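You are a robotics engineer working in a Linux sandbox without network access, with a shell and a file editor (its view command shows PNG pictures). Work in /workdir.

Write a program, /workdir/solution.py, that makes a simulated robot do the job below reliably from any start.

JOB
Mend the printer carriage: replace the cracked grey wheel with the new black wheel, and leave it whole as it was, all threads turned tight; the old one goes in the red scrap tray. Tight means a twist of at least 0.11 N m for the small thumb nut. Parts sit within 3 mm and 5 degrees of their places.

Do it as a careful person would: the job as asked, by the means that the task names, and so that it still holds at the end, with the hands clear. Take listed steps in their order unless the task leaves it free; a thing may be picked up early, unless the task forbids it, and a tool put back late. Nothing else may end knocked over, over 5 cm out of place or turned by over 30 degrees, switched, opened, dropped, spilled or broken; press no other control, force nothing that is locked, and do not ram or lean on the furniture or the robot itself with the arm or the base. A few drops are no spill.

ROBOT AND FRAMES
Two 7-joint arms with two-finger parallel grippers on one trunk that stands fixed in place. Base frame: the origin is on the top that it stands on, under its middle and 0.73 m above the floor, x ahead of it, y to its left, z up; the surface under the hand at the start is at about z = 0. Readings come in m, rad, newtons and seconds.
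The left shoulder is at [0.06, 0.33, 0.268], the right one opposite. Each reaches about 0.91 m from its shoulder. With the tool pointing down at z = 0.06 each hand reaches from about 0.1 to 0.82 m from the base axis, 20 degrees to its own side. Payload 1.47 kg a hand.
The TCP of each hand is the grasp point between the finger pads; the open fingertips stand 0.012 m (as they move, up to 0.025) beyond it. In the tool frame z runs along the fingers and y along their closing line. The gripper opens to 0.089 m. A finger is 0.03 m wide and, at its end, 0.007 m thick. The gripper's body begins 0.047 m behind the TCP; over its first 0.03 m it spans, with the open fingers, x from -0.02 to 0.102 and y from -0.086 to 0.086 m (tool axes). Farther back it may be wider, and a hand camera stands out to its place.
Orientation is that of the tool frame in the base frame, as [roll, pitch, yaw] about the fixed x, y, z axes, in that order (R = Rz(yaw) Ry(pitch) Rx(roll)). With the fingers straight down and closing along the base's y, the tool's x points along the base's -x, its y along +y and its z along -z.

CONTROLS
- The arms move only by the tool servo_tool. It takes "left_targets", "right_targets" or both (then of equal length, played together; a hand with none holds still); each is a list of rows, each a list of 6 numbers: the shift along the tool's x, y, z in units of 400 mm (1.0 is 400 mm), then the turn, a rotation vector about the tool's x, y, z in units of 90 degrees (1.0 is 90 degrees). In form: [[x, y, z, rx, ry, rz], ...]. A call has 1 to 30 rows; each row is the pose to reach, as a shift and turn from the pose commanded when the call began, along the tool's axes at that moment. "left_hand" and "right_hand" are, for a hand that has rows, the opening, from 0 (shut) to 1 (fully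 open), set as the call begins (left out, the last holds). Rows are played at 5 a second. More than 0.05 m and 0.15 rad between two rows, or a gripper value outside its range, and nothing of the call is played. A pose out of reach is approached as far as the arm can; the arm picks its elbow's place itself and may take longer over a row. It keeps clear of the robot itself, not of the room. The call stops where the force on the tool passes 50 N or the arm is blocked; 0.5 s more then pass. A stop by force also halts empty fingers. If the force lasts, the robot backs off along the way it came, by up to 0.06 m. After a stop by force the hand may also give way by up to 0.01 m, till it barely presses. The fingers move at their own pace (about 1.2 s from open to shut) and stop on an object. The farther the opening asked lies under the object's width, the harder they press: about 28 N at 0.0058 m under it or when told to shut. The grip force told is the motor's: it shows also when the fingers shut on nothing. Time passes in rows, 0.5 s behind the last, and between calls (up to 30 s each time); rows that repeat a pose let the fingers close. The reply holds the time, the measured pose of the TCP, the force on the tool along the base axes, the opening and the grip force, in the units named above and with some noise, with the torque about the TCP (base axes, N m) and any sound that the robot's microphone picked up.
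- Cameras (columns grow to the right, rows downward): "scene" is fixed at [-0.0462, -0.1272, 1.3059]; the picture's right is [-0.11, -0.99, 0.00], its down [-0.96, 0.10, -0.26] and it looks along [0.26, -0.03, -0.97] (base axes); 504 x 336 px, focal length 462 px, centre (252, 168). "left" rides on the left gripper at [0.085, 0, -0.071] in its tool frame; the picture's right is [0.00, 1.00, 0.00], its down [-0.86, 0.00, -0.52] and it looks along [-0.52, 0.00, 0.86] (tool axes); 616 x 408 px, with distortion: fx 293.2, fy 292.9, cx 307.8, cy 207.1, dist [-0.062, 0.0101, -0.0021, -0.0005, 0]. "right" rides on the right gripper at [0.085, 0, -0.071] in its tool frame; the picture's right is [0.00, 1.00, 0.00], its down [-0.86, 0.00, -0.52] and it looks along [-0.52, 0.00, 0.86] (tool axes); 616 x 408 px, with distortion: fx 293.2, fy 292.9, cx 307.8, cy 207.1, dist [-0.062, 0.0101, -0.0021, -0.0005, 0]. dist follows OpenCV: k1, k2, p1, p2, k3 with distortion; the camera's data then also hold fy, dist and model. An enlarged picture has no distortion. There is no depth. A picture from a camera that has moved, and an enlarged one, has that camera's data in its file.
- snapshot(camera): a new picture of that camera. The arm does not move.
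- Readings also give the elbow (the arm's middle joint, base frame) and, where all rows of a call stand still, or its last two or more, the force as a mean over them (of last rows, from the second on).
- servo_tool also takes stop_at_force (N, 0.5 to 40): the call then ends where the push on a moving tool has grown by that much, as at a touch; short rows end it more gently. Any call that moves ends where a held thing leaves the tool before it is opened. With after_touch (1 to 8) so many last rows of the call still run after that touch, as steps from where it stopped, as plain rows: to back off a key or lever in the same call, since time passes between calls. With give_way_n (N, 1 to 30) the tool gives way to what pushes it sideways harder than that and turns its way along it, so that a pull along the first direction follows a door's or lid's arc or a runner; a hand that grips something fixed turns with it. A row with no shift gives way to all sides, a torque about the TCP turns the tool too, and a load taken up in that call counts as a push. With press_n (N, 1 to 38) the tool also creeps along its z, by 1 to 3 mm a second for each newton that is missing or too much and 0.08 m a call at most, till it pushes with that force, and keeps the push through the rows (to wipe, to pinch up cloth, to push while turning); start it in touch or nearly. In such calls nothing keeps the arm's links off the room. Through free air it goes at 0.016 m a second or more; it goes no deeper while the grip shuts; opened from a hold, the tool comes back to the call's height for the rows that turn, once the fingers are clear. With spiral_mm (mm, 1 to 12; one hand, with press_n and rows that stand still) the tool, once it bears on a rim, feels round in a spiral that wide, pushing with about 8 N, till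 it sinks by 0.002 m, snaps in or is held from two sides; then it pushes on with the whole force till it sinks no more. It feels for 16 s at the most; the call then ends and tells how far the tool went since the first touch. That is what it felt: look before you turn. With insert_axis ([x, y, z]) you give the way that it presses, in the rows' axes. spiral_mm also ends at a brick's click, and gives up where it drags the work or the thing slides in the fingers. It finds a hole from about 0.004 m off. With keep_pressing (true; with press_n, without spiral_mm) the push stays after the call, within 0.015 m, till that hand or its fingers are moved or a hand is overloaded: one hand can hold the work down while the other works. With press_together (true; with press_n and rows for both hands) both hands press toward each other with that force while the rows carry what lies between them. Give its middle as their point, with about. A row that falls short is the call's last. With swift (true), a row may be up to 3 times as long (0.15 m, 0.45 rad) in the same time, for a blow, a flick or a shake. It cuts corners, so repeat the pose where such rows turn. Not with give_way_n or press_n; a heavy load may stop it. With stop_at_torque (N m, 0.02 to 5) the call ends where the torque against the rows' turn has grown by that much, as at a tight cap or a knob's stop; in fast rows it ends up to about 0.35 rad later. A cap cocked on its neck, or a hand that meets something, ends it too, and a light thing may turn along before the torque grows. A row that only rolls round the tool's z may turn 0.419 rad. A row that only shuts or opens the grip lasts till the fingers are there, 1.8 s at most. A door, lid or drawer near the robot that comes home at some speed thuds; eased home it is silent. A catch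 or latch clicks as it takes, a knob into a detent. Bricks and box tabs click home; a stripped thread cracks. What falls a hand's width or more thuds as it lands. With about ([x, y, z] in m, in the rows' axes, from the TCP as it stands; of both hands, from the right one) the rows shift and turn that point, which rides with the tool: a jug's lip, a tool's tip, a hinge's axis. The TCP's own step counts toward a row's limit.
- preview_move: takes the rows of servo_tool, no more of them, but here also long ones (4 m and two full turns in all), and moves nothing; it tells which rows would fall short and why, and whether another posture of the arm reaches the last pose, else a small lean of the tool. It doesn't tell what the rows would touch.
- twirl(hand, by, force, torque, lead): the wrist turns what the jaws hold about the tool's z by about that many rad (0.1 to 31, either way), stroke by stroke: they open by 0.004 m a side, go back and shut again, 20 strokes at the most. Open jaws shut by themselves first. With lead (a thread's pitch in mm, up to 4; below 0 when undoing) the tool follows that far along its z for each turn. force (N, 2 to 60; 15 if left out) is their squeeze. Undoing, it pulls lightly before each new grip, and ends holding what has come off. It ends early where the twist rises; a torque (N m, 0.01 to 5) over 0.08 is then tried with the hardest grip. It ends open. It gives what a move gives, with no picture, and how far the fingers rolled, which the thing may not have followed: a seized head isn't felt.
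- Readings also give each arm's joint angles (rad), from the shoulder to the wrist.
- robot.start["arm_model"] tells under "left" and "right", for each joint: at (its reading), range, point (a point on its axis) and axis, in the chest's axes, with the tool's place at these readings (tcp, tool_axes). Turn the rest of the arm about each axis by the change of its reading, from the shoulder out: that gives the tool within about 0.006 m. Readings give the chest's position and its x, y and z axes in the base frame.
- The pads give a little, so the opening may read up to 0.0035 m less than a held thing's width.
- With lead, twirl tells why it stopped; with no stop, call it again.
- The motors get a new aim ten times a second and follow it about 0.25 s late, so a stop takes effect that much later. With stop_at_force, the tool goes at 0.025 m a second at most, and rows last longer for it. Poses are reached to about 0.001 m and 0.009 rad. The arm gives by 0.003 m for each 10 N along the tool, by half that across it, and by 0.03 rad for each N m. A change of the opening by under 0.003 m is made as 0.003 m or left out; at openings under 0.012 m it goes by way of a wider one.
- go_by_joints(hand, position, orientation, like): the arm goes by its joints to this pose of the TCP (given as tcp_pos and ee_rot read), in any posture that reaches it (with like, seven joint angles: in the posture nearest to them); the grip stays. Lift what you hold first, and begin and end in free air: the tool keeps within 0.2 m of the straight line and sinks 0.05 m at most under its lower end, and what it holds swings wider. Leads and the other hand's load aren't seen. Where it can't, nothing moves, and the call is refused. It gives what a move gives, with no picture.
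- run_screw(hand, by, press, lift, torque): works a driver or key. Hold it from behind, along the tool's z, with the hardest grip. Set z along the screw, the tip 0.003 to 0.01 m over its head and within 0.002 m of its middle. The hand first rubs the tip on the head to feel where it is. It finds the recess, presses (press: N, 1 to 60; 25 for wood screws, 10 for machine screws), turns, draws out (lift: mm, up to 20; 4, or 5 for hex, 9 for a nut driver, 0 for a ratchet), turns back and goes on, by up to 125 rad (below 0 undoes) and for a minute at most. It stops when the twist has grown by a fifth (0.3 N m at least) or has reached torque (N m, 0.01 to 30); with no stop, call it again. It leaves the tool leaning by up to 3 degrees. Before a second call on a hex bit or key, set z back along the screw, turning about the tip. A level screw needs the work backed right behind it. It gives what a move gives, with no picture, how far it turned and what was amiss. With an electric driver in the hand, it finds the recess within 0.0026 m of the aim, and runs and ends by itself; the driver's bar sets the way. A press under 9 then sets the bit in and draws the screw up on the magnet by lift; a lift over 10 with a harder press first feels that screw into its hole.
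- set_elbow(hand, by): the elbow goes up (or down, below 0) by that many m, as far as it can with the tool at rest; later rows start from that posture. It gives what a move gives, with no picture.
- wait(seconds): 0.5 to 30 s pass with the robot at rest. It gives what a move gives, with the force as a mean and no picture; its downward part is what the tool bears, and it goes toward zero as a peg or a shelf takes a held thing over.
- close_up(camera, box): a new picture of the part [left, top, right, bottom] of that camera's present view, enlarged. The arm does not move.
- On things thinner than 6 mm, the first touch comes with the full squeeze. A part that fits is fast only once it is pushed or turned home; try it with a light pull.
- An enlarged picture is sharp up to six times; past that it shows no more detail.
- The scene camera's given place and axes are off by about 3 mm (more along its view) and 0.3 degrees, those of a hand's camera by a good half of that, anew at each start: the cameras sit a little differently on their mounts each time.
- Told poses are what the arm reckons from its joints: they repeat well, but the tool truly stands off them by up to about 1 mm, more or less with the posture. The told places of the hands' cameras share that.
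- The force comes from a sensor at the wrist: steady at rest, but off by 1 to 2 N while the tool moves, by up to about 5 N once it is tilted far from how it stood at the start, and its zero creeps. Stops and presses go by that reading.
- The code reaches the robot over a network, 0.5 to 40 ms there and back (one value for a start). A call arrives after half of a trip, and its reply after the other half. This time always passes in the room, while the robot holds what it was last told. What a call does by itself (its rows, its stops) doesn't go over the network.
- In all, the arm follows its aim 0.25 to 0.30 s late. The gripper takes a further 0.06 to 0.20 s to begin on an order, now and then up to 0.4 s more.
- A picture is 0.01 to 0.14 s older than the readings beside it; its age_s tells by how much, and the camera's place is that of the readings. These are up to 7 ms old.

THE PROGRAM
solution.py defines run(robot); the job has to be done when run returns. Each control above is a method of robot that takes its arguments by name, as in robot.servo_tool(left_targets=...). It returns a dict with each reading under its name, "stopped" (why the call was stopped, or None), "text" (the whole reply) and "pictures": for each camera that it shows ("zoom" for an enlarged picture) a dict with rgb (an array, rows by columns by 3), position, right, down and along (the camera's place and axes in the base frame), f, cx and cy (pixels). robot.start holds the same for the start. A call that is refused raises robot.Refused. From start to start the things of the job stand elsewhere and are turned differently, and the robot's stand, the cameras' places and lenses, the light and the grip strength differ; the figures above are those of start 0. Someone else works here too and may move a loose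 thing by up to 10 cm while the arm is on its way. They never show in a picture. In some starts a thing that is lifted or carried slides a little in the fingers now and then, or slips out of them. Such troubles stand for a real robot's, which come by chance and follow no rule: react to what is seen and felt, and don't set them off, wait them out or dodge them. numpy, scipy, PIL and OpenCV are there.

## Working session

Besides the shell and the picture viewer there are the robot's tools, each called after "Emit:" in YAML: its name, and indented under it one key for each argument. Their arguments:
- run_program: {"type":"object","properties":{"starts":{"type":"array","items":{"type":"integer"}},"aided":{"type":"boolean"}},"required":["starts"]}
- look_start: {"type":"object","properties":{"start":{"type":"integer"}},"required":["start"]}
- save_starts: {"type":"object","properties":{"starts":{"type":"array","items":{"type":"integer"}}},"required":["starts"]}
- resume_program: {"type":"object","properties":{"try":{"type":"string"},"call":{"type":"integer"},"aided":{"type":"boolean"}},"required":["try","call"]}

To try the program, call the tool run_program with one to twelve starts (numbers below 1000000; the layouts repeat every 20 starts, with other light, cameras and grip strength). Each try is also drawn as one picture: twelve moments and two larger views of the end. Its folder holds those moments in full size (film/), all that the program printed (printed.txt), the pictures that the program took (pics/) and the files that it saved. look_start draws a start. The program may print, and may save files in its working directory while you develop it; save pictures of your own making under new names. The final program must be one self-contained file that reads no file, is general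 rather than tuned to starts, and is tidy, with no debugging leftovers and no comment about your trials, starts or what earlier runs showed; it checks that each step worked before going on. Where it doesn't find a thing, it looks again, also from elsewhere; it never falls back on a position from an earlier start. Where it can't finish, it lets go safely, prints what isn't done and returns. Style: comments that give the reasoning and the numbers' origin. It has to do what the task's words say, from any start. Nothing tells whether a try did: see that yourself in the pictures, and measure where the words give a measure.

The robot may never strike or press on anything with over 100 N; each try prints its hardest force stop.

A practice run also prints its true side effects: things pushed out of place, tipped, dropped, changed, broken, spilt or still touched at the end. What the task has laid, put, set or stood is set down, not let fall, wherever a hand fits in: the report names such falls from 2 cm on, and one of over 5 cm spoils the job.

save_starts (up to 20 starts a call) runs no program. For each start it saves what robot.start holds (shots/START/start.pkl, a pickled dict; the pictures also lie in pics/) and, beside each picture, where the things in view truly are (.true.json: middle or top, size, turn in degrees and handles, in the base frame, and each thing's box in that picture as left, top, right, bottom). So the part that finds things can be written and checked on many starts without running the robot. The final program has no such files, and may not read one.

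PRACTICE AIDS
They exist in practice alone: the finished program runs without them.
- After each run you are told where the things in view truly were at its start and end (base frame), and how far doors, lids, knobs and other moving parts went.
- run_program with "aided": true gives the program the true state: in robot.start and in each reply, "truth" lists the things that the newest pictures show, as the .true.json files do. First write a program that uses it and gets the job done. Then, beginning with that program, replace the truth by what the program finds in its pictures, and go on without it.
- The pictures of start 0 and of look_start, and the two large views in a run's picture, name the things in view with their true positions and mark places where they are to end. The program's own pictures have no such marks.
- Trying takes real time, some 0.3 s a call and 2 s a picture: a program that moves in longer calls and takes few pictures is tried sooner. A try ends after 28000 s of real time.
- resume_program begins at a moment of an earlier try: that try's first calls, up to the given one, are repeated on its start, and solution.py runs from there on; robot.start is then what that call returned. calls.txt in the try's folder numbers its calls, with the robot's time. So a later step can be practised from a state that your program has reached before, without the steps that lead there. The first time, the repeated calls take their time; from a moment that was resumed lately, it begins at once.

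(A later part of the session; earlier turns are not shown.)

```bash
cd /workdir; cat src/a_head.py src/b_geom.py src/c_room.py src/d_parts.py
```

```text
import functools
import itertools
from types import SimpleNamespace

import cv2
import numpy as np
from scipy import ndimage
from scipy.optimize import least_squares
from scipy.sparse.csgraph import connected_components
from scipy.spatial import cKDTree
from scipy.spatial.distance import cdist
from scipy.spatial.transform import Rotation


# ----------------------------------------------------------------------------
# Geometry and cameras
# ----------------------------------------------------------------------------

UP = np.array([0.0, 0.0, 1.0])


def wrap(angle):
    return (angle + np.pi) % (2 * np.pi) - np.pi


def rot_z(angle):
    c, s = np.cos(angle), np.sin(angle)
    return np.array([[c, -s, 0.0], [s, c, 0.0], [0.0, 0.0, 1.0]])


def rot(vector):
    return Rotation.from_rotvec(vector).as_matrix()


def tool_frame(yaw, tilt=0.0):
    """Fingers down, camera side toward `yaw`; a tilt over 0 leans the fingers toward the camera side."""
    return rot_z(yaw) @ np.diag([1.0, -1.0, -1.0]) @ rot([0.0, tilt, 0.0])


def yaw_of(frame):
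    return np.arctan2(frame[1, 0], frame[0, 0])


def at(xy, z):
    return np.array([xy[0], xy[1], z], float)


class View:
    """A hand camera's picture, with the camera's place, the tool's pose, and the tool-frame boxes in the way."""

    def __init__(self, picture, position, frame, hiders):
        self.rgb = np.asarray(picture["rgb"])
        self.height, self.width = self.rgb.shape[:2]
        self.position, self.frame, self.hiders = position, frame, hiders
        self.origin = self.told_origin = np.array(picture["position"], float)
        self.axes = self.told_axes = np.array([picture["right"], picture["down"], picture["along"]], float)
        self.focal = np.array([picture["f"], picture.get("fy", picture["f"])], float)
        self.centre = np.array([picture["cx"], picture["cy"]], float)
        self.dist = np.array(picture.get("dist", np.zeros(5)), float)

    def mounted(self, error):
        """Puts the camera where it truly sits: `error` is its shift and turn from the told place, in tool axes."""
        self.origin = self.told_origin + self.frame @ error[:3]
        self.axes = self.told_axes @ rot(self.frame @ error[3:]).T
        return self

    def project(self, points):
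        """Pixels of points in the base frame; far outside the picture for those that the lens can't see."""
        local = (np.asarray(points, float) - self.origin) @ self.axes.T
        depth = np.maximum(local[..., 2], 1e-4)
        x, y = local[..., 0] / depth, local[..., 1] / depth
        k1, k2, p1, p2, k3 = self.dist
        r2 = np.minimum(x * x + y * y, 3.0)  # the lens model holds only inside the picture
        gain = 1 + r2 * (k1 + r2 * (k2 + r2 * k3))
        u = x * gain + 2 * p1 * x * y + p2 * (r2 + 2 * x * x)
        v = y * gain + p1 * (r2 + 2 * y * y) + 2 * p2 * x * y
        pixels = np.stack([u, v], -1) * self.focal + self.centre
        return np.where((r2 < 3.0)[..., None], pixels, -1e4)

    def rays(self, pixels):
        matrix = np.array([[self.focal[0], 0, self.centre[0]], [0, self.focal[1], self.centre[1]], [0, 0, 1.0]])
        flat = cv2.undistortPoints(np.array(pixels, float).reshape(-1, 1, 2), matrix, self.dist)[:, 0]
        rays = np.c_[flat, np.ones(len(flat))] @ self.axes
        return rays / np.linalg.norm(rays, axis=1)[:, None]

    def inside(self, pixels, margin=1):
        return ((pixels[..., 0] >= margin) & (pixels[..., 0] <= self.width - 1 - margin)
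                & (pixels[..., 1] >= margin) & (pixels[..., 1] <= self.height - 1 - margin))


class Kinematics:
    """One arm, from robot.start["arm_model"]."""

    def __init__(self, start, name):
        model, chest = start["arm_model"][name], np.array(start["chest position"])
        self.zero = np.array(model["at"])
        self.limits = np.array(model["range"])
        self.points = np.array(model["point"]) + chest
        self.axes = np.array(model["axis"]) / np.linalg.norm(model["axis"], axis=1)[:, None]
        self.tcp = np.array(model["tcp"]) + chest
        self.frame = np.array(model["tool_axes"]).T
        self.foot = self.points[0, :2]
        self.sense = np.sign(self.axes[0, 2])  # the left arm's joints 1, 3, 5 and 7 count the other way round
        self.roll_sense = np.sign(self.axes[6] @ self.frame[:, 2])

    def forward(self, joints):
        """TCP, tool frame, and a point and the axis of each joint."""
        turns = rot(self.axes * (np.asarray(joints) - self.zero)[:, None])
        frame, shift, points, axes = np.eye(3), np.zeros(3), [], []
        for turn, point, axis in zip(turns, self.points, self.axes):
            points.append(frame @ point + shift)
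            axes.append(frame @ axis)
            shift = shift + frame @ (point - turn @ point)
            frame = frame @ turn
        return frame @ self.tcp + shift, frame @ self.frame, np.array(points), np.array(axes)

    def upright(self, position):
        """A first guess with the elbow up and the arm's plane through the position."""
        reach = position[:2] - self.foot
        return np.array([self.sense * np.arctan2(reach[1], reach[0]), -0.1, 0.0, 2.0, 0.0, 1.3, 0.0])

    def inverse(self, position, frame, seed=None):
        """Joints near the seed that reach the pose, or None. Joint 7 only rolls the tool, so it is set last."""
        joints = np.array(self.upright(position) if seed is None else seed, float)
        low, high = self.limits.T + [[0.06], [-0.06]]
        for _ in range(40):
            tcp, now, points, axes = self.forward(joints)
            lever = 0.3  # m that weigh as much as 1 rad
            error = np.r_[position - tcp, lever * np.cross(now[:, 2], frame[:, 2])]
            if np.abs(error).max() < 2e-4 and now[:, 2] @ frame[:, 2] > 0:
                roll = np.arctan2(np.cross(now[:, 0], frame[:, 0]) @ axes[6], now[:, 0] @ frame[:, 0])
                joints[6] = wrap(joints[6] + roll)
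                return joints
            across = axes - np.outer(axes @ now[:, 2], now[:, 2])
            jacobian = np.vstack([np.cross(axes, tcp - points).T, lever * across.T])[:, :6]
            step = jacobian.T @ np.linalg.solve(jacobian @ jacobian.T + 1e-4 * np.eye(6), error)
            joints[:6] = np.clip(joints[:6] + step / max(1.0, np.abs(step).max() / 0.4), low[:6], high[:6])
        return None

# ----------------------------------------------------------------------------
# Clearances: the hand as boxes, the arm as balls, the room as a distance field
# ----------------------------------------------------------------------------

FULL_OPEN = 0.089
MAP_LOW, MAP_CELL, MAP_SHAPE = np.array([-0.05, -0.65, 0.0]), 0.01, (85, 130, 36)


def tip_length(width):
    """How far the fingertips stand beyond the TCP: they swing back as the gripper opens."""
    return float(np.interp(width, [0.04, 0.062, 0.08, FULL_OPEN], [0.025, 0.021, 0.0155, 0.012]))


@functools.lru_cache(None)
def hand_shape(width):
    """The hand's boxes (low and high corner, tool frame) and points on their faces; sizes as seen from the side."""
    half, knuckle, tip = width / 2, 0.064 + 0.25 * width, tip_length(width)
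    boxes = np.array([
        ((-0.015, half, -0.005), (0.015, half + 0.010, tip)),         # finger ends
        ((-0.015, -half - 0.010, -0.005), (0.015, -half, tip)),
        ((-0.016, half, -0.030), (0.016, half + 0.022, -0.005)),      # finger roots
        ((-0.016, -half - 0.022, -0.030), (0.016, -half, -0.005)),
        ((-0.012, -knuckle, -0.085), (0.012, knuckle, -0.034)),       # knuckles
        ((-0.028, -0.055, -0.080), (0.028, 0.055, -0.042)),           # body
        ((-0.038, -0.055, -0.180), (0.038, 0.055, -0.080)),
        ((-0.056, -0.022, -0.118), (-0.030, 0.022, -0.082)),          # box on its back
        ((0.030, -0.008, -0.125), (0.085, 0.008, -0.088)),            # camera stalk
        ((0.072, -0.015, -0.100), (0.104, 0.015, -0.070))])           # camera
    points = []
    for low, high in boxes:
        ticks = [np.linspace(a, b, int(np.ceil((b - a) / 0.016)) + 1) for a, b in zip(low, high)]
        lattice = np.array(list(itertools.product(*ticks)))
        points.append(lattice[((lattice == low) | (lattice == high)).any(1)])
    return boxes, np.vstack(points)


def box_gap(points, low, high):
    """Distance from points to a box along the axes, below 0 inside."""
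    out = np.maximum(low - points, points - high)
    return np.linalg.norm(np.maximum(out, 0), axis=-1) + np.minimum(out.max(-1), 0)


def rod_gap(points, a, b, radius):
    a, b = np.asarray(a, float), np.asarray(b, float)
    along = np.clip((points - a) @ (b - a) / ((b - a) @ (b - a)), 0, 1)
    return np.linalg.norm(points - a - along[:, None] * (b - a), axis=1) - radius


def ball_gap(points, centres, radii):
    return (cdist(points, centres) - radii).min(1)


class Stance:
    """The space that an arm takes up at given joint angles and opening."""

    def __init__(self, kinematics, joints, width):
        self.joints = np.array(joints)
        self.position, self.frame, at_joint, axes = kinematics.forward(joints)
        self.boxes, local = hand_shape(round(float(width), 3))
        self.points = self.position + local @ self.frame.T
        self.fingers = local[:, 2] > -0.02
        # The links are 0.1 m thick; the shoulder, elbow and wrist housings bulge along their axes.
        shoulder, elbow, wrist, behind = at_joint[1], at_joint[3], at_joint[5], -self.frame[:, 2]
        upper = at_joint[2] - shoulder
        bend = wrist + axes[4] * ((elbow - wrist) @ axes[4])
        trunk = [(at(shoulder, z), 0.052) for z in np.arange(0.02, shoulder[2], 0.035)]
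        trunk += [(shoulder + k * upper + side * axes[1], 0.055) for k in (0, 0.2, 0.4) for side in (-0.065, 0, 0.065)]
        trunk += [(shoulder + k * upper, 0.055) for k in (0.6, 0.8)]
        limb = [(elbow + side * axes[3], 0.055) for side in (-0.055, 0.055)]
        limb += [(bend + k * (wrist - bend), 0.06) for k in np.linspace(0, 0.85, 7)]
        limb += [(wrist + side * axes[5], 0.047) for side in (-0.04, 0.04)]
        limb += [(self.position + k * behind, 0.046) for k in (0.18, 0.21, 0.24, 0.27)]
        self.centres, self.radii = (np.array(x) for x in zip(*trunk, *limb))
        self.trunk = len(trunk)

    def gap_to(self, points):
        """Distance from points to this arm and its hand."""
        local = (points - self.position) @ self.frame
        to_hand = box_gap(local[:, None], self.boxes[:, 0], self.boxes[:, 1]).min(1)
        return np.minimum(to_hand, ball_gap(points, self.centres, self.radii))

    def gap_to_arm(self, other):
        hand = other.gap_to(self.points).min()
        if hand < 0.03:
            hand = min(hand, self.gap_to(other.points).min())
        return min(hand, (other.gap_to(self.centres) - self.radii).min())

    def gap_to_self(self):
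        """From the hand and its wrist to the column and the upper arm."""
        centres, radii = self.centres[:self.trunk], self.radii[:self.trunk]
        return min(ball_gap(self.points, centres, radii).min(),
                   (ball_gap(self.centres[-6:], centres, radii) - self.radii[-6:]).min())


class Room:
    """What the arms keep clear of: the top, the robot's mast, a height map, and the job's things as boxes."""

    def __init__(self, heights, things):
        self.heights, self.things = heights, things
        levels = (np.arange(MAP_SHAPE[2]) + 0.5) * MAP_CELL
        empty = levels > heights[..., None]
        empty[0, 0, 0] = False  # a distance field needs one filled cell
        self.field = (ndimage.distance_transform_edt(empty) - 0.5) * MAP_CELL

    def gap_to(self, points, skip=()):
        cells = (points - MAP_LOW) / MAP_CELL - 0.5
        beyond = np.linalg.norm(cells - np.clip(cells, 0, np.array(MAP_SHAPE) - 1), axis=1) * MAP_CELL
        gaps = [np.hypot(ndimage.map_coordinates(self.field, cells.T, order=1, mode="nearest"), beyond),
                # The mast between the arms: its foot, its flat head and the pole that leans back from it.
                np.maximum(np.hypot(points[:, 0], points[:, 1]) - 0.052, points[:, 2] - 0.09),
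                box_gap(points, np.array([-0.13, -0.026, 0.085]), np.array([0.076, 0.026, 0.109])),
                rod_gap(points, (-0.005, 0, 0.11), (-0.20, 0, 0.70), 0.028)]
        gaps += [thing.gap_to(points) for thing in self.things if thing.pose is not None and thing not in skip]
        return np.min(gaps, axis=0)

    def gap(self, stance, skip=()):
        """The least clearance of an arm. Its fingers may come down to the top; nothing else may."""
        centres, radii = stance.centres[stance.trunk:], stance.radii[stance.trunk:]
        return min(self.gap_to(stance.points, skip).min(), (self.gap_to(centres) - radii).min(),
                   stance.points[~stance.fingers, 2].min(), (centres[:, 2] - radii).min(), stance.gap_to_self())

# ----------------------------------------------------------------------------
# The parts. Sizes are in m, measured in close-ups. The carriage's frame has its origin under the
# stud at the foot of the T-shaped back plate, x along the T's bar and y toward that bar.
# A pose is (x, y, z, lean about x, lean about y, yaw).
# ----------------------------------------------------------------------------

STUDS = np.array([[0.0, 0.0], [-0.028, 0.043], [0.028, 0.043]])
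STUD_RADIUS, STUD_TOP = 0.0025, 0.088
DECK_MIDDLE, DECK_HALF, DECK_Z = np.array([0.0, 0.0217]), np.array([0.040, 0.0317]), 0.044
WHEEL_RADIUS, WHEEL_HEIGHT, WHEEL_SEAT = 0.012, 0.010, 0.054
PLATE_WIDTH, PLATE_HEIGHT, PLATE_SEAT = 0.017, 0.012, 0.064
PLATE_OUTLINE = np.array([[-0.0085, -0.0085], [0.0085, -0.0085], [0.0085, 0.0345], [0.037, 0.0345],
                          [0.037, 0.0515], [-0.037, 0.0515], [-0.037, 0.0345], [-0.0085, 0.0345]])
NUT_RADIUS, NUT_HEIGHT, NUT_SEAT = 0.011, 0.014, 0.0767
PITCH, THREAD = 0.0008, 12 * np.pi  # M5; the nut comes free after six turns
LEAD = PITCH / (2 * np.pi)
NUT_FREE = NUT_SEAT + LEAD * THREAD
TRAY_HALF, TRAY_HEIGHT, TRAY_FLOOR = np.array([0.040, 0.050]), 0.024, 0.004
TIP_ABOVE = 0.003  # fingertips end this far over a part's underside, clear of what it rests on
ALL_ROUND = np.radians(np.arange(0, 360, 15))


def turned(pose):
    return rot([pose[3], pose[4], 0.0]) @ rot_z(pose[5])


def upright_pose(xy, z=0.0, yaw=0.0):
    return np.array([xy[0], xy[1], z, 0.0, 0.0, yaw])


def placed(pose, local):
    """Points of a thing's own frame in the base's."""
    return pose[:3] + np.asarray(local) @ turned(pose).T


def tool_pose(pose, grasp):
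    """Where the tool is when a part that it holds in this grasp (origin and axes in the tool frame) has this pose."""
    origin, axes = grasp
    frame = turned(pose) @ axes.T
    return pose[:3] - frame @ origin, frame


def grasp_of(pose, position, frame):
    return (pose[:3] - position) @ frame, frame.T @ turned(pose)


def same_place(a, b, distance, angle):
    return np.linalg.norm(a[:2] - b[:2]) < distance and abs(wrap(a[5] - b[5])) < angle


class Thing:
    """One of the job's things: the boxes that it fills, its outline, and where and how wide it is pinched."""

    def __init__(self, name, kind, blocks, model=None, width=0.0, pinch=(0, 0, TIP_ABOVE), seat=0.0, stud=0):
        self.name, self.kind, self.blocks, self.model = name, kind, np.array(blocks, float), model
        self.width, self.pinch, self.opening = width, np.array(pinch, float), min(width + 0.012, FULL_OPEN)
        self.round = kind == "nut" or "wheel" in kind
        self.seat, self.stud = seat, stud   # its place on the carriage
        self.foot = None                    # its height on the carriage, while it is on
        self.pose = self.last_seen = None   # its pose while it stands by itself and is known; else where to look

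    def corners(self):
        return np.array([corner for low, high in self.blocks for corner in itertools.product(*zip(low, high))])

    def gap_to(self, points):
        local = (points - self.pose[:3]) @ turned(self.pose)
        return np.min([box_gap(local, low, high) for low, high in self.blocks], axis=0)

    def grasp(self, side=1, tilt=0.0):
        """Jaws along its x, camera toward its +y or -y; tilted fingers take it with their lower corners."""
        frame = tool_frame(side * np.pi / 2, tilt)
        return np.array([-0.013 * np.sign(tilt), 0, tip_length(self.width)]) - self.pinch @ frame, frame.T

    def spun(self, pose):
        """The poses that look the same."""
        return [np.r_[pose[:5], yaw] for yaw in ALL_ROUND] if self.round else [pose]
```

```bash
cd /workdir; cat src/e_survey.py src/f_fit.py
```

```text
# ----------------------------------------------------------------------------
# Overview: top views of the table, likely places of things, and a height map
# ----------------------------------------------------------------------------

FINE = 5  # top views have five cells to one of the height map


@functools.lru_cache(1)
def top_grid():
    x, y = (MAP_LOW[i] + (np.arange(MAP_SHAPE[i] * FINE) + 0.5) * MAP_CELL / FINE for i in (0, 1))
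    return np.stack(np.meshgrid(x, y, indexing="ij"), -1)


def ramp(value, zero, one):
    return np.clip((value - zero) / (one - zero), 0, 1)


@functools.lru_cache(16)
def own_hand(view):
    """The pixels that the camera's own gripper covers."""
    mask = np.zeros((view.height, view.width), np.uint8)
    for low, high in view.hiders:
        corners = np.array(list(itertools.product(*zip(low - 0.002, high + 0.002))))
        corners[:, 2] = np.maximum(corners[:, 2], -0.05)  # what lies farther back is out of the picture
        pixels = view.project(view.position + corners @ view.frame.T)
        cv2.fillConvexPoly(mask, cv2.convexHull(pixels[pixels[:, 0] > -5e3].astype(np.int32)), 1)
    return mask > 0


@functools.lru_cache(16)
def balanced(view):
    """The picture divided by the grey table's colour, which takes out exposure and colour cast."""
    x, y = np.meshgrid(np.arange(0.08, 0.45, 0.005), np.arange(-0.45, 0.45, 0.005))
    pixels = view.project(np.stack([x, y, 0 * x], -1))
    columns, rows = pixels[view.inside(pixels)].astype(int).T
    colours = view.rgb[rows, columns][~own_hand(view)[rows, columns]] if len(rows) > 200 else view.rgb.reshape(-1, 3)
    colours = colours[colours.min(1) > 0.65 * colours.max(1)]
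    return view.rgb.astype(np.float32) / np.maximum(np.median(colours, axis=0), 10).astype(np.float32)


class Board:
    """A leaflet that leans back on its stand, from points on its printed side."""

    def __init__(self, points):
        middle = points.mean(0)
        normal = np.linalg.svd(points - middle, full_matrices=False)[2][2]
        self.normal = normal * np.sign(normal[2])
        self.offset = self.normal @ middle
        self.along = np.cross(UP, self.normal) / np.hypot(*self.normal[:2])
        # The sheet reaches up to 0.03 m beyond its print on each side, and 0.27 m up.
        self.first, self.last = np.percentile(points @ self.along, [0.3, 99.7]) + [-0.03, 0.03]
        # It is 0.42 m wide; if less was seen, the rest lies outward, beyond the pictures.
        missing = max(0.0, 0.45 - (self.last - self.first))
        if self.first + self.last > 0:
            self.last += missing
        else:
            self.first -= missing

    def height(self, xy):
        """Its height over places on the table, 0 beside it."""
        z, along = (self.offset - xy @ self.normal[:2]) / self.normal[2], xy @ self.along[:2]
        return np.where((along > self.first) & (along < self.last) & (z < 0.35), np.clip(z + 0.015, 0, 0.28), 0.0)

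    def hides(self, eye, points):
        before, behind = eye @ self.normal - self.offset, points @ self.normal - self.offset
        crossing = eye + (points - eye) * (before / np.where(before == behind, 1, before - behind))[..., None]
        height = self.height(crossing[..., :2])
        return (height > 0) & (crossing[..., 2] < eye[2]) & ((before * behind < 0) | (self.height(points[..., :2]) > 0))


def top_views(views, boards, z, likeness):
    """For each view, likeness(colours) laid out on the level z, and a weight that favours steep views."""
    grid = top_grid()
    points = np.dstack([grid, np.full(grid.shape[:2], z)])
    for view in views:
        pixels = view.project(points).astype(np.float32)
        values = cv2.remap(likeness(balanced(view)).astype(np.float32), pixels, None, cv2.INTER_LINEAR)
        hidden = cv2.remap(own_hand(view).astype(np.uint8), pixels, None, cv2.INTER_NEAREST)
        for board in boards:
            hidden |= board.hides(view.origin, points)
        steep = (view.origin[2] - z) / np.linalg.norm(points - view.origin, axis=-1)
        yield values, (view.inside(pixels, 2) & (hidden == 0) & (steep > 0.5)) * steep ** 4


def fused(views, boards, z, likeness):
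    """The weighted mean of the top views. What few of them show, and at a slant, counts for less."""
    total, weights = 0.0, 0.03 * len(views)
    for values, weight in top_views(views, boards, z, likeness):
        total, weights = total + values * weight, weights + weight
    return (total / weights).astype(np.float32)


def warmth(rgb):
    """How far a colour is from grey toward red or yellow, and its hue between red (0) and yellow (1)."""
    red, green, blue = np.moveaxis(rgb, -1, 0)
    return (red - blue) / (red + blue + 0.2), (green - blue) / np.maximum(red - blue, 1e-3)


def is_orange_or_brass(rgb):
    strength, hue = warmth(rgb)
    return ramp(strength, 0.06, 0.2) * ramp(hue, 0.12, 0.25)


def is_brass(rgb):
    strength, hue = warmth(rgb)
    return ramp(strength, 0.04, 0.14) * ramp(hue, 0.45, 0.6)


def is_red(rgb):
    strength, hue = warmth(rgb)
    return ramp(strength, 0.1, 0.25) * ramp(hue, 0.25, 0.12)


def contrast(rgb):
    """Brightness against the surroundings, which shadows and glare on the table leave alone."""
    grey = rgb.mean(-1)
    around = cv2.medianBlur(np.clip(grey * 80, 1, 255).astype(np.uint8), 61) / 80
    return grey / around


def is_colourless(rgb):
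    smooth = cv2.GaussianBlur(rgb, (0, 0), 1.0)
    return ramp(np.ptp(smooth, axis=-1) / (smooth.mean(-1) + 0.4), 0.35, 0.22)


def is_dark(rgb):
    return ramp(contrast(rgb), 0.9, 0.6) * is_colourless(rgb)


def is_marked(rgb):
    return ramp(np.abs(np.log(contrast(rgb) + 0.01)), 0.1, 0.3) * is_colourless(rgb)


def in_plate(local):
    x, y = np.abs(local[..., 0]), local[..., 1]
    return ((x < 0.009) & (y > -0.009) & (y < 0.052)) | ((x < 0.037) & (y > 0.034) & (y < 0.052))


def from_studs(local):
    return np.linalg.norm(local[..., None, :] - STUDS, axis=-1).min(-1)


def in_plate_with_nuts(local):
    return in_plate(local) | (from_studs(local) < NUT_RADIUS)


def in_tyres(local):
    return (from_studs(local) > 0.008) & (from_studs(local) < WHEEL_RADIUS)


def in_ring(inner, outer):
    return lambda local: np.abs(np.linalg.norm(local, axis=-1) - (inner + outer) / 2) <= (outer - inner) / 2


def in_tray(local):
    return (np.abs(local) < TRAY_HALF).all(-1)


# kind: (level that it shows at, its colour, its shape, the yaws to try in degrees)
LOOKS = {"carriage": (0.081, is_orange_or_brass, in_plate_with_nuts, range(0, 360, 8)),
         "open carriage": (0.061, is_dark, in_tyres, range(0, 360, 8)),
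         "plate": (0.009, is_orange_or_brass, in_plate, range(0, 360, 8)),
         "nut": (0.009, is_brass, in_ring(0, NUT_RADIUS), [0]),
         "black wheel": (0.007, is_dark, in_ring(0.008, WHEEL_RADIUS), [0]),
         "grey wheel": (0.007, is_marked, in_ring(0, WHEEL_RADIUS), [0]),
         "tray": (0.018, is_red, in_tray, range(0, 180, 6))}


def likely_places(kind, views, boards):
    """Scores and poses where the kind's colour fills its shape and not the border round it, best first."""
    z, likeness, shape, yaws = LOOKS[kind]
    picture = fused(views, boards, z, likeness)
    ticks = np.arange(-40, 41) * MAP_CELL / FINE
    offsets = np.stack(np.meshgrid(ticks, ticks, indexing="ij"), -1)
    scores = []
    for yaw in np.radians(yaws):
        inside = shape(offsets @ rot_z(yaw)[:2, :2])
        away = ndimage.distance_transform_edt(~ndimage.binary_fill_holes(inside))
        border = (away > 1.5) & (away < 7)
        scores.append(cv2.filter2D(picture, -1, (inside / inside.sum() - border / border.sum()).astype(np.float32)))
    best, turn = np.max(scores, axis=0), np.argmax(scores, axis=0)
    if "wheel" in kind:  # any dark spot would pass for a wheel, but a loose wheel has bare table round it
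        border = in_ring(0.02, 0.028)(offsets)
        best *= np.abs(cv2.filter2D(fused(views, boards, 0.0, is_table), -1, border / border.sum())) ** 0.5
    peaks = np.argwhere((best == ndimage.maximum_filter(best, 15)) & (best > 0.12))
    grid = top_grid()
    found = [(best[i, j], upright_pose(grid[i, j], 0.0, np.radians(yaws[turn[i, j]]))) for i, j in peaks]
    return sorted(found, key=lambda item: -item[0])


def is_table(rgb):
    """Smooth, without colour, and neither as white as paper nor as dark as the mast."""
    grey = cv2.GaussianBlur(rgb.mean(-1), (0, 0), 1.2)
    smooth = cv2.GaussianBlur(rgb, (0, 0), 1.2)
    slope = np.hypot(*np.gradient(np.log(grey + 0.1)))
    plain = (slope < 0.035) & (np.ptp(smooth, axis=-1) < 0.06 + 0.12 * grey) & (grey > 0.3) & (grey < 1.5)
    return ndimage.binary_opening(plain, iterations=2)


def stereo_points(first, second):
    """Corners followed from one picture into the next and back, as points in space."""
    greys = [cv2.equalizeHist(cv2.cvtColor(v.rgb, cv2.COLOR_RGB2GRAY)) for v in (first, second)]
    plain = cv2.cvtColor(first.rgb, cv2.COLOR_RGB2GRAY)
    corners = cv2.goodFeaturesToTrack(plain, 1500, 0.01, 4, mask=(~own_hand(first)).astype(np.uint8))
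    if corners is None:
        return np.zeros((0, 3))
    rays, points = first.rays(corners), []
    for level in (0.02, 0.12, 0.2):  # the tracker needs a first guess, so try low, middle and high ones
        reach = (level - first.origin[2]) / np.minimum(rays[:, 2], -0.2)
        guess = second.project(first.origin + rays * reach[:, None]).astype(np.float32).reshape(-1, 1, 2)
        options = dict(winSize=(13, 13), maxLevel=1, flags=cv2.OPTFLOW_USE_INITIAL_FLOW)
        there, found, _ = cv2.calcOpticalFlowPyrLK(greys[0], greys[1], corners, guess, **options)
        patches = [np.array([cv2.getRectSubPix(grey, (9, 9), tuple(map(float, p)), patchType=cv2.CV_32F).ravel()
                             for p in np.clip(pixels[:, 0], 0, [first.width - 1, first.height - 1])])
                   for grey, pixels in zip(greys, (corners, there))]
        a, b = (p - p.mean(1, keepdims=True) for p in patches)
        alike = (a * b).sum(1) / np.sqrt((a * a).sum(1) * (b * b).sum(1) + 1e-6)
        others, base = second.rays(there), second.origin - first.origin
        normals = np.cross(rays, others)
        size = np.maximum(np.linalg.norm(normals, axis=1), 1e-6)
        reach = (np.cross(base, others) * normals).sum(1) / size ** 2
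        meet = np.abs(normals @ base) / size < 0.002 * reach  # the rays pass within 0.6 pixel
        good = (found[:, 0] > 0) & second.inside(there[:, 0], 5) & (alike > 0.9) & meet & (reach > 0.1) & (reach < 0.7)
        points.append((first.origin + rays * reach[:, None])[good])
    return np.vstack(points)


def raised_points(sweeps, feet):
    """Points above the table and off the robot, from rows of pictures taken a step apart."""
    points = np.vstack([stereo_points(*pair) for sweep in sweeps for pair in zip(sweep, sweep[1:])])
    points = points[(points[:, 2] > 0.025) & (points[:, 2] < 0.31) & ~on_robot(points[:, :2], feet, 0.16)]
    return points[cKDTree(points).query(points, k=8)[0][:, -1] < 0.02]  # stray matches stand alone


def on_robot(xy, feet, radius):
    return (cdist(xy, feet).min(1) < radius) | ((xy[:, 0] < 0.09) & (np.abs(xy[:, 1]) < 0.07))


def leaning_boards(points):
    """Steep planes that many of the points lie on."""
    random, boards = np.random.default_rng(0), []
    while len(points) > 50 and len(boards) < 3:
        best = np.zeros(len(points), bool)
        for _ in range(400):
            a = points[random.integers(len(points))]
            distance = np.linalg.norm(points - a, axis=1)
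            near = points[distance < 0.15]
            normal = np.cross(*(near[random.integers(len(near), size=2)] - a))
            normal /= np.linalg.norm(normal) + 1e-12
            on = (np.abs((points - a) @ normal) < 0.005) & (distance < 0.45)
            if 0.2 < abs(normal[2]) < 0.8 and on.sum() > best.sum():
                best = on
        if best.sum() < 40:
            break
        # Points far along the plane from the rest belong to something else that happens to line up.
        links = cKDTree(points[best]).sparse_distance_matrix(cKDTree(points[best]), 0.06)
        groups = connected_components(links, directed=False)[1]
        best[best] = groups == np.argmax(np.bincount(groups))
        if best.sum() >= 40 and np.ptp(points[best, 2]) > 0.08:
            boards.append(Board(points[best]))
            best |= (np.abs(points @ boards[-1].normal - boards[-1].offset) < 0.03) & (boards[-1].height(points[:, :2]) > 0)
        points = points[~best]
    return boards


def height_map(views, points, boards, feet, things):
    """Heights over the table. The robot and the job's things are left out: they have shapes of their own."""
    bare = sum((values > 0.9) * (weight > 0) for values, weight in top_views(views, boards, 0.0, is_table))
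    bare = (bare >= 1).reshape(MAP_SHAPE[0], FINE, MAP_SHAPE[1], FINE).mean((1, 3)) > 0.7
    grid = top_grid().reshape(MAP_SHAPE[0], FINE, MAP_SHAPE[1], FINE, 2).mean((1, 3))
    for thing in things:
        if thing.pose is not None:
            bare |= thing.gap_to(np.dstack([grid, np.full(bare.shape, 0.005)])) < 0.025
    bare |= on_robot(grid.reshape(-1, 2), feet, 0.085).reshape(bare.shape)
    bare = ~ndimage.binary_opening(~bare, np.ones((2, 2)))  # slivers are shadows' edges
    for board in boards:
        points = points[np.abs(points @ board.normal - board.offset) > 0.02]
    cells = ((points[:, :2] - MAP_LOW[:2]) / MAP_CELL).astype(int)
    within = ((cells >= 0) & (cells < MAP_SHAPE[:2])).all(1)
    # Whatever hides the table counts as 0.08 m high at least, a little over the small things on the bench.
    heights = np.full(MAP_SHAPE[:2], 0.08)
    np.maximum.at(heights, tuple(cells[within].T), points[within, 2] + 0.01)
    heights = np.where(bare, 0.0, ndimage.maximum_filter(heights, 3))
    for board in boards:
        heights = np.where(board.height(grid) > 0, board.height(grid), heights)
    return heights

# ----------------------------------------------------------------------------
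# Close looks: outlines of the parts fitted to the edges in an enlarged picture
# ----------------------------------------------------------------------------

FAINT_EDGE = 3.0  # grey levels a pixel; the grain makes about 1


def circle(xy, z, radius):
    """An outline is an array of points, each with the direction of the edge there."""
    turn = np.linspace(0, 2 * np.pi, max(20, int(5000 * radius)), endpoint=False)
    outward = np.c_[np.cos(turn), np.sin(turn), 0 * turn]
    return np.stack([at(xy, z) + radius * outward, np.cross(UP, outward)], 1)


def polygon(corners, z):
    edges = []
    for a, b in zip(corners, np.roll(corners, -1, 0)):
        length = np.linalg.norm(b - a)
        edges += [(at(a + (b - a) * k / length, z), at((b - a) / length, 0))
                  for k in np.arange(0.002, length - 0.0015, 0.0015)]
    return np.array(edges)


class Model:
    """An outline in a thing's own frame, with upright cylinders (xy, radius, foot, top) that can hide parts of it."""

    def __init__(self, outlines, cylinders=()):
        self.outline, self.cylinders = np.concatenate(outlines), cylinders
        low, high = self.outline[:, 0].min(0), self.outline[:, 0].max(0)
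        self.middle = (low + high) / 2

    def seen(self, view, pose):
        """The part of the outline that the view can show."""
        points = self.outline[:, 0]
        to_eye = (view.origin - pose[:3]) @ turned(pose) - points
        free = np.ones(len(points), bool)
        for xy, radius, foot, top in self.cylinders:
            for z in np.linspace(foot, top, 4):
                share = (z - points[:, 2]) / to_eye[:, 2]
                passing = points[:, :2] + to_eye[:, :2] * share[:, None]
                free &= (z < points[:, 2] + 0.003) | (np.linalg.norm(passing - xy, axis=1) > radius + 0.0005)
        points = placed(pose, points)
        free &= view.inside(view.project(points), 4)
        # The hand's fingers and what they hold: does the line of sight cross one of their boxes?
        local, eye = (points - view.position) @ view.frame, (view.origin - view.position) @ view.frame
        sight = np.where(np.abs(eye - local) < 1e-9, 1e-9, eye - local)
        for low, high in view.hiders:
            entry, leave = np.sort([(low - local) / sight, (high - local) / sight], axis=0)
            free &= np.maximum(entry.max(1), 0.02) > leave.min(1)
        return self.outline[free]


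def drawn(view, outline, pose):
    """The outline's pixels and its normals in the picture."""
    points, directions = placed(pose, outline[:, 0]), outline[:, 1] @ turned(pose).T
    pixels = view.project(points)
    along = view.project(points + 1e-4 * directions) - pixels
    return pixels, along[:, ::-1] * [1, -1] / np.maximum(np.linalg.norm(along, axis=1), 1e-9)[:, None]


@functools.lru_cache(8)
def gradients(view):
    """Per colour; the square root lifts the edges of the dark parts."""
    lifted = cv2.GaussianBlur(np.sqrt(view.rgb.astype(np.float32) * 255 + 800), (0, 0), 1.3)
    return cv2.Sobel(lifted, -1, 1, 0, scale=0.125), cv2.Sobel(lifted, -1, 0, 1, scale=0.125)


def edge_strength(view, pixels, normals):
    """How much more the colour changes across the outline than along it. Pixels: tries by points by 2."""
    gx, gy = (cv2.remap(g, pixels.astype(np.float32), None, cv2.INTER_LINEAR) for g in gradients(view))
    nx, ny = normals[:, :1], normals[:, 1:]
    return np.sqrt(np.maximum(((gx * nx + gy * ny) ** 2 - (gx * ny - gy * nx) ** 2).sum(-1), 0))


def search(view, model, pose, reach, turn):
    """The best of all poses up to `reach` away and `turn` round, in steps of three pixels."""
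    outline = model.seen(view, pose)
    if len(outline) < 10:
        return pose
    outline = outline[::max(1, len(outline) // 130)]
    middle = placed(pose, model.middle)
    step = 3 * np.linalg.norm(middle - view.origin) / view.focal[0]
    ticks = np.arange(-np.ceil(reach / step), np.ceil(reach / step) + 1) * step
    shifts = np.array([(x, y, 0.0) for x in ticks for y in ticks])[:30000]
    best = (-1.0, pose)
    for yaw in np.linspace(-turn, turn, 2 * int(np.ceil(turn * 0.02 / step)) + 1):
        trial = pose + [0, 0, 0, 0, 0, yaw]
        trial[:3] = middle - turned(trial) @ model.middle
        points = placed(trial, outline[:, 0])
        strength = edge_strength(view, view.project(points + shifts[:, None]), drawn(view, outline, trial)[1])
        scores = (strength / (strength + FAINT_EDGE)).mean(1)
        if scores.max() > best[0]:
            best = (scores.max(), trial + np.r_[shifts[np.argmax(scores)], 0, 0, 0])
    return best[1]


def nearest_edges(view, outline, pose, span):
    """For each point of the outline: the edge up to `span` pixels across it, the normal, and a weight."""
    pixels, normals = drawn(view, outline, pose)
    offsets = np.arange(-span, span + 0.1, 0.5)
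    strength = edge_strength(view, pixels + offsets[:, None, None] * normals, normals)
    peak = (strength[1:-1] >= strength[:-2]) & (strength[1:-1] > strength[2:])
    rating = peak * strength[1:-1] / (strength[1:-1] + FAINT_EDGE) * np.exp(-(offsets[1:-1, None] / span) ** 2)
    k, i = np.argmax(rating, 0) + 1, np.arange(len(pixels))
    before, top, after = strength[k - 1, i], strength[k, i], strength[k + 1, i]
    offset = offsets[k] + 0.25 * np.clip((after - before) / np.maximum(2 * top - before - after, 1e-6), -1, 1)
    return pixels + offset[:, None] * normals, normals, (rating.max(0) > 0) * ramp(top, 0.5 * FAINT_EDGE, 2 * FAINT_EDGE)


def misfit(view, outline, pose, edges):
    """Pixels between outline and edges. Those beyond a pixel or so count ever less: they belong to something else."""
    found, normals, weights = edges
    off = ((view.project(placed(pose, outline[:, 0])) - found) * normals).sum(1)
    return np.sqrt(weights) * np.sign(off) * np.sqrt(np.log1p(off ** 2))


def fit(view, model, pose, free, reach=0.0, turn=0.0):
    """The pose that fits the picture, and the share of the outline that then lies on edges.

    `free` says how far each of the six numbers may be expected to stray; 0 keeps it.
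    """
    pose = search(view, model, pose, reach, turn) if reach else np.array(pose, float)
    guess, loose = pose.copy(), np.flatnonzero(free)
    spread = np.eye(6)[loose] * free
    for span in (7, 4, 3):
        outline = model.seen(view, pose)
        if len(outline) < 10:
            return pose, 0.0
        edges = nearest_edges(view, outline, pose, span)
        # Neighbouring points err together, so ten of them count as one reading good to a pixel.
        steps = least_squares(lambda x: np.r_[0.3 * misfit(view, outline, guess + x @ spread, edges), x],
                              (pose - guess)[loose] / np.array(free)[loose], max_nfev=20).x
        pose = guess + steps @ spread
    found, _, weights = nearest_edges(view, outline, pose, 3)
    close = np.linalg.norm(found - drawn(view, outline, pose)[0], axis=1) < 1.6
    return pose, float((close & (weights > 0.3)).sum() / max(len(outline), 0.4 * len(model.outline)))


def calibrate(views, model, poses):
    """The camera's error on its mount, from one thing seen at several rolls of the wrist; and that thing's pose.

    A thing that stands still seems to go round with the wrist by just that error.
    """
    outlines = [model.seen(view, pose) for view, pose in zip(views, poses)]
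    edges = [nearest_edges(view, outline, pose, 3) for view, outline, pose in zip(views, outlines, poses)]
    guess = upright_pose(np.mean(poses, axis=0), 0.0, poses[0][5])
    # The mounts are good to 0.002 m and 0.2 degrees, and the table is at z = 0 within the arm's 0.001 m.
    spread = np.r_[[0.002] * 3, [0.0035] * 3, 0.01, 0.01, 0.001, 0.004, 0.004, 0.1]

    def residuals(x):
        error, pose = (x * spread)[:6], guess + (x * spread)[6:]
        return np.concatenate([x] + [0.3 * misfit(v.mounted(error), o, pose, e) for v, o, e in zip(views, outlines, edges)])

    def offsets(x):
        error, pose = (x * spread)[:6], guess + (x * spread)[6:]
        return np.concatenate([x] + [0.1 * e[2] * ((drawn(v.mounted(error), o, pose)[0] - e[0]) * e[1]).sum(1)
                                     for v, o, e in zip(views, outlines, edges)])

    steps = least_squares(residuals, least_squares(offsets, np.zeros(12)).x).x * spread
    return steps[:6], guess + steps[6:]


def nut_outlines(xy=(0, 0), foot=0.0):
    """The top's rim, just inside the knurl, and the bore's chamfer."""
    return [circle(xy, foot + NUT_HEIGHT, radius) for radius in (0.0107, 0.00365)]


def wheel_outlines(xy=(0, 0), foot=0.0):
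    """The bearing's two bright rings, and the edge of the tyre's flat side."""
    return [circle(xy, foot + WHEEL_HEIGHT, radius) for radius in (0.00355, 0.00465, 0.00675, 0.00755, 0.0098)]


def plate_outlines(foot=0.0):
    top = foot + PLATE_HEIGHT
    return [polygon(PLATE_OUTLINE, top)] + [circle(xy, top, 0.0037) for xy in STUDS]


def carriage_model(wheels, plate, nuts):
    """The carriage with the wheels (three flags), the plate and the nuts (three heights or None) that are on it."""
    corners = DECK_MIDDLE + (DECK_HALF - 0.0004) * np.array([[-1, -1], [1, -1], [1, 1], [-1, 1]])
    outlines, cylinders = [polygon(corners, DECK_Z + 0.002)], []
    for xy, wheel, nut in zip(STUDS, wheels, nuts):
        cylinders.append((xy, STUD_RADIUS, WHEEL_SEAT, STUD_TOP))
        if wheel:
            cylinders.append((xy, WHEEL_RADIUS, WHEEL_SEAT, WHEEL_SEAT + WHEEL_HEIGHT))
        if nut is None:
            outlines.append(circle(xy, STUD_TOP, 0.0015))
        else:
            outlines += nut_outlines(xy, nut)
            cylinders.append((xy, NUT_RADIUS, nut, nut + NUT_HEIGHT))
        if not plate:
            outlines += wheel_outlines(xy, WHEEL_SEAT) if wheel else [circle(xy, WHEEL_SEAT, 0.006)]
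    if plate:
        outlines += plate_outlines(PLATE_SEAT)
        spine = [(0, y) for y in np.linspace(0, 0.043, 6)] + [(x, 0.043) for x in np.linspace(-0.028, 0.028, 8)]
        cylinders += [(np.array(xy), 0.01, PLATE_SEAT, PLATE_SEAT + PLATE_HEIGHT) for xy in spine]
    return Model(outlines, cylinders)


def brightness(view, points):
    pixels = view.project(points).astype(np.float32)[None]
    return cv2.remap(view.rgb.mean(-1).astype(np.float32), pixels, None, cv2.INTER_LINEAR)[0]


def tyre_shade(view, pose):
    """A wheel's bevel against its bright ring. Glare lights up a black tyre's flat side, but never all its bevel."""
    bevel = brightness(view, pose[:3] + circle((0, 0), WHEEL_HEIGHT - 0.001, 0.011)[:, 0])
    ring = brightness(view, pose[:3] + circle((0, 0), WHEEL_HEIGHT, 0.00715)[:, 0])
    return float(np.percentile(bevel, 40) / max(np.median(ring), 1.0))
```

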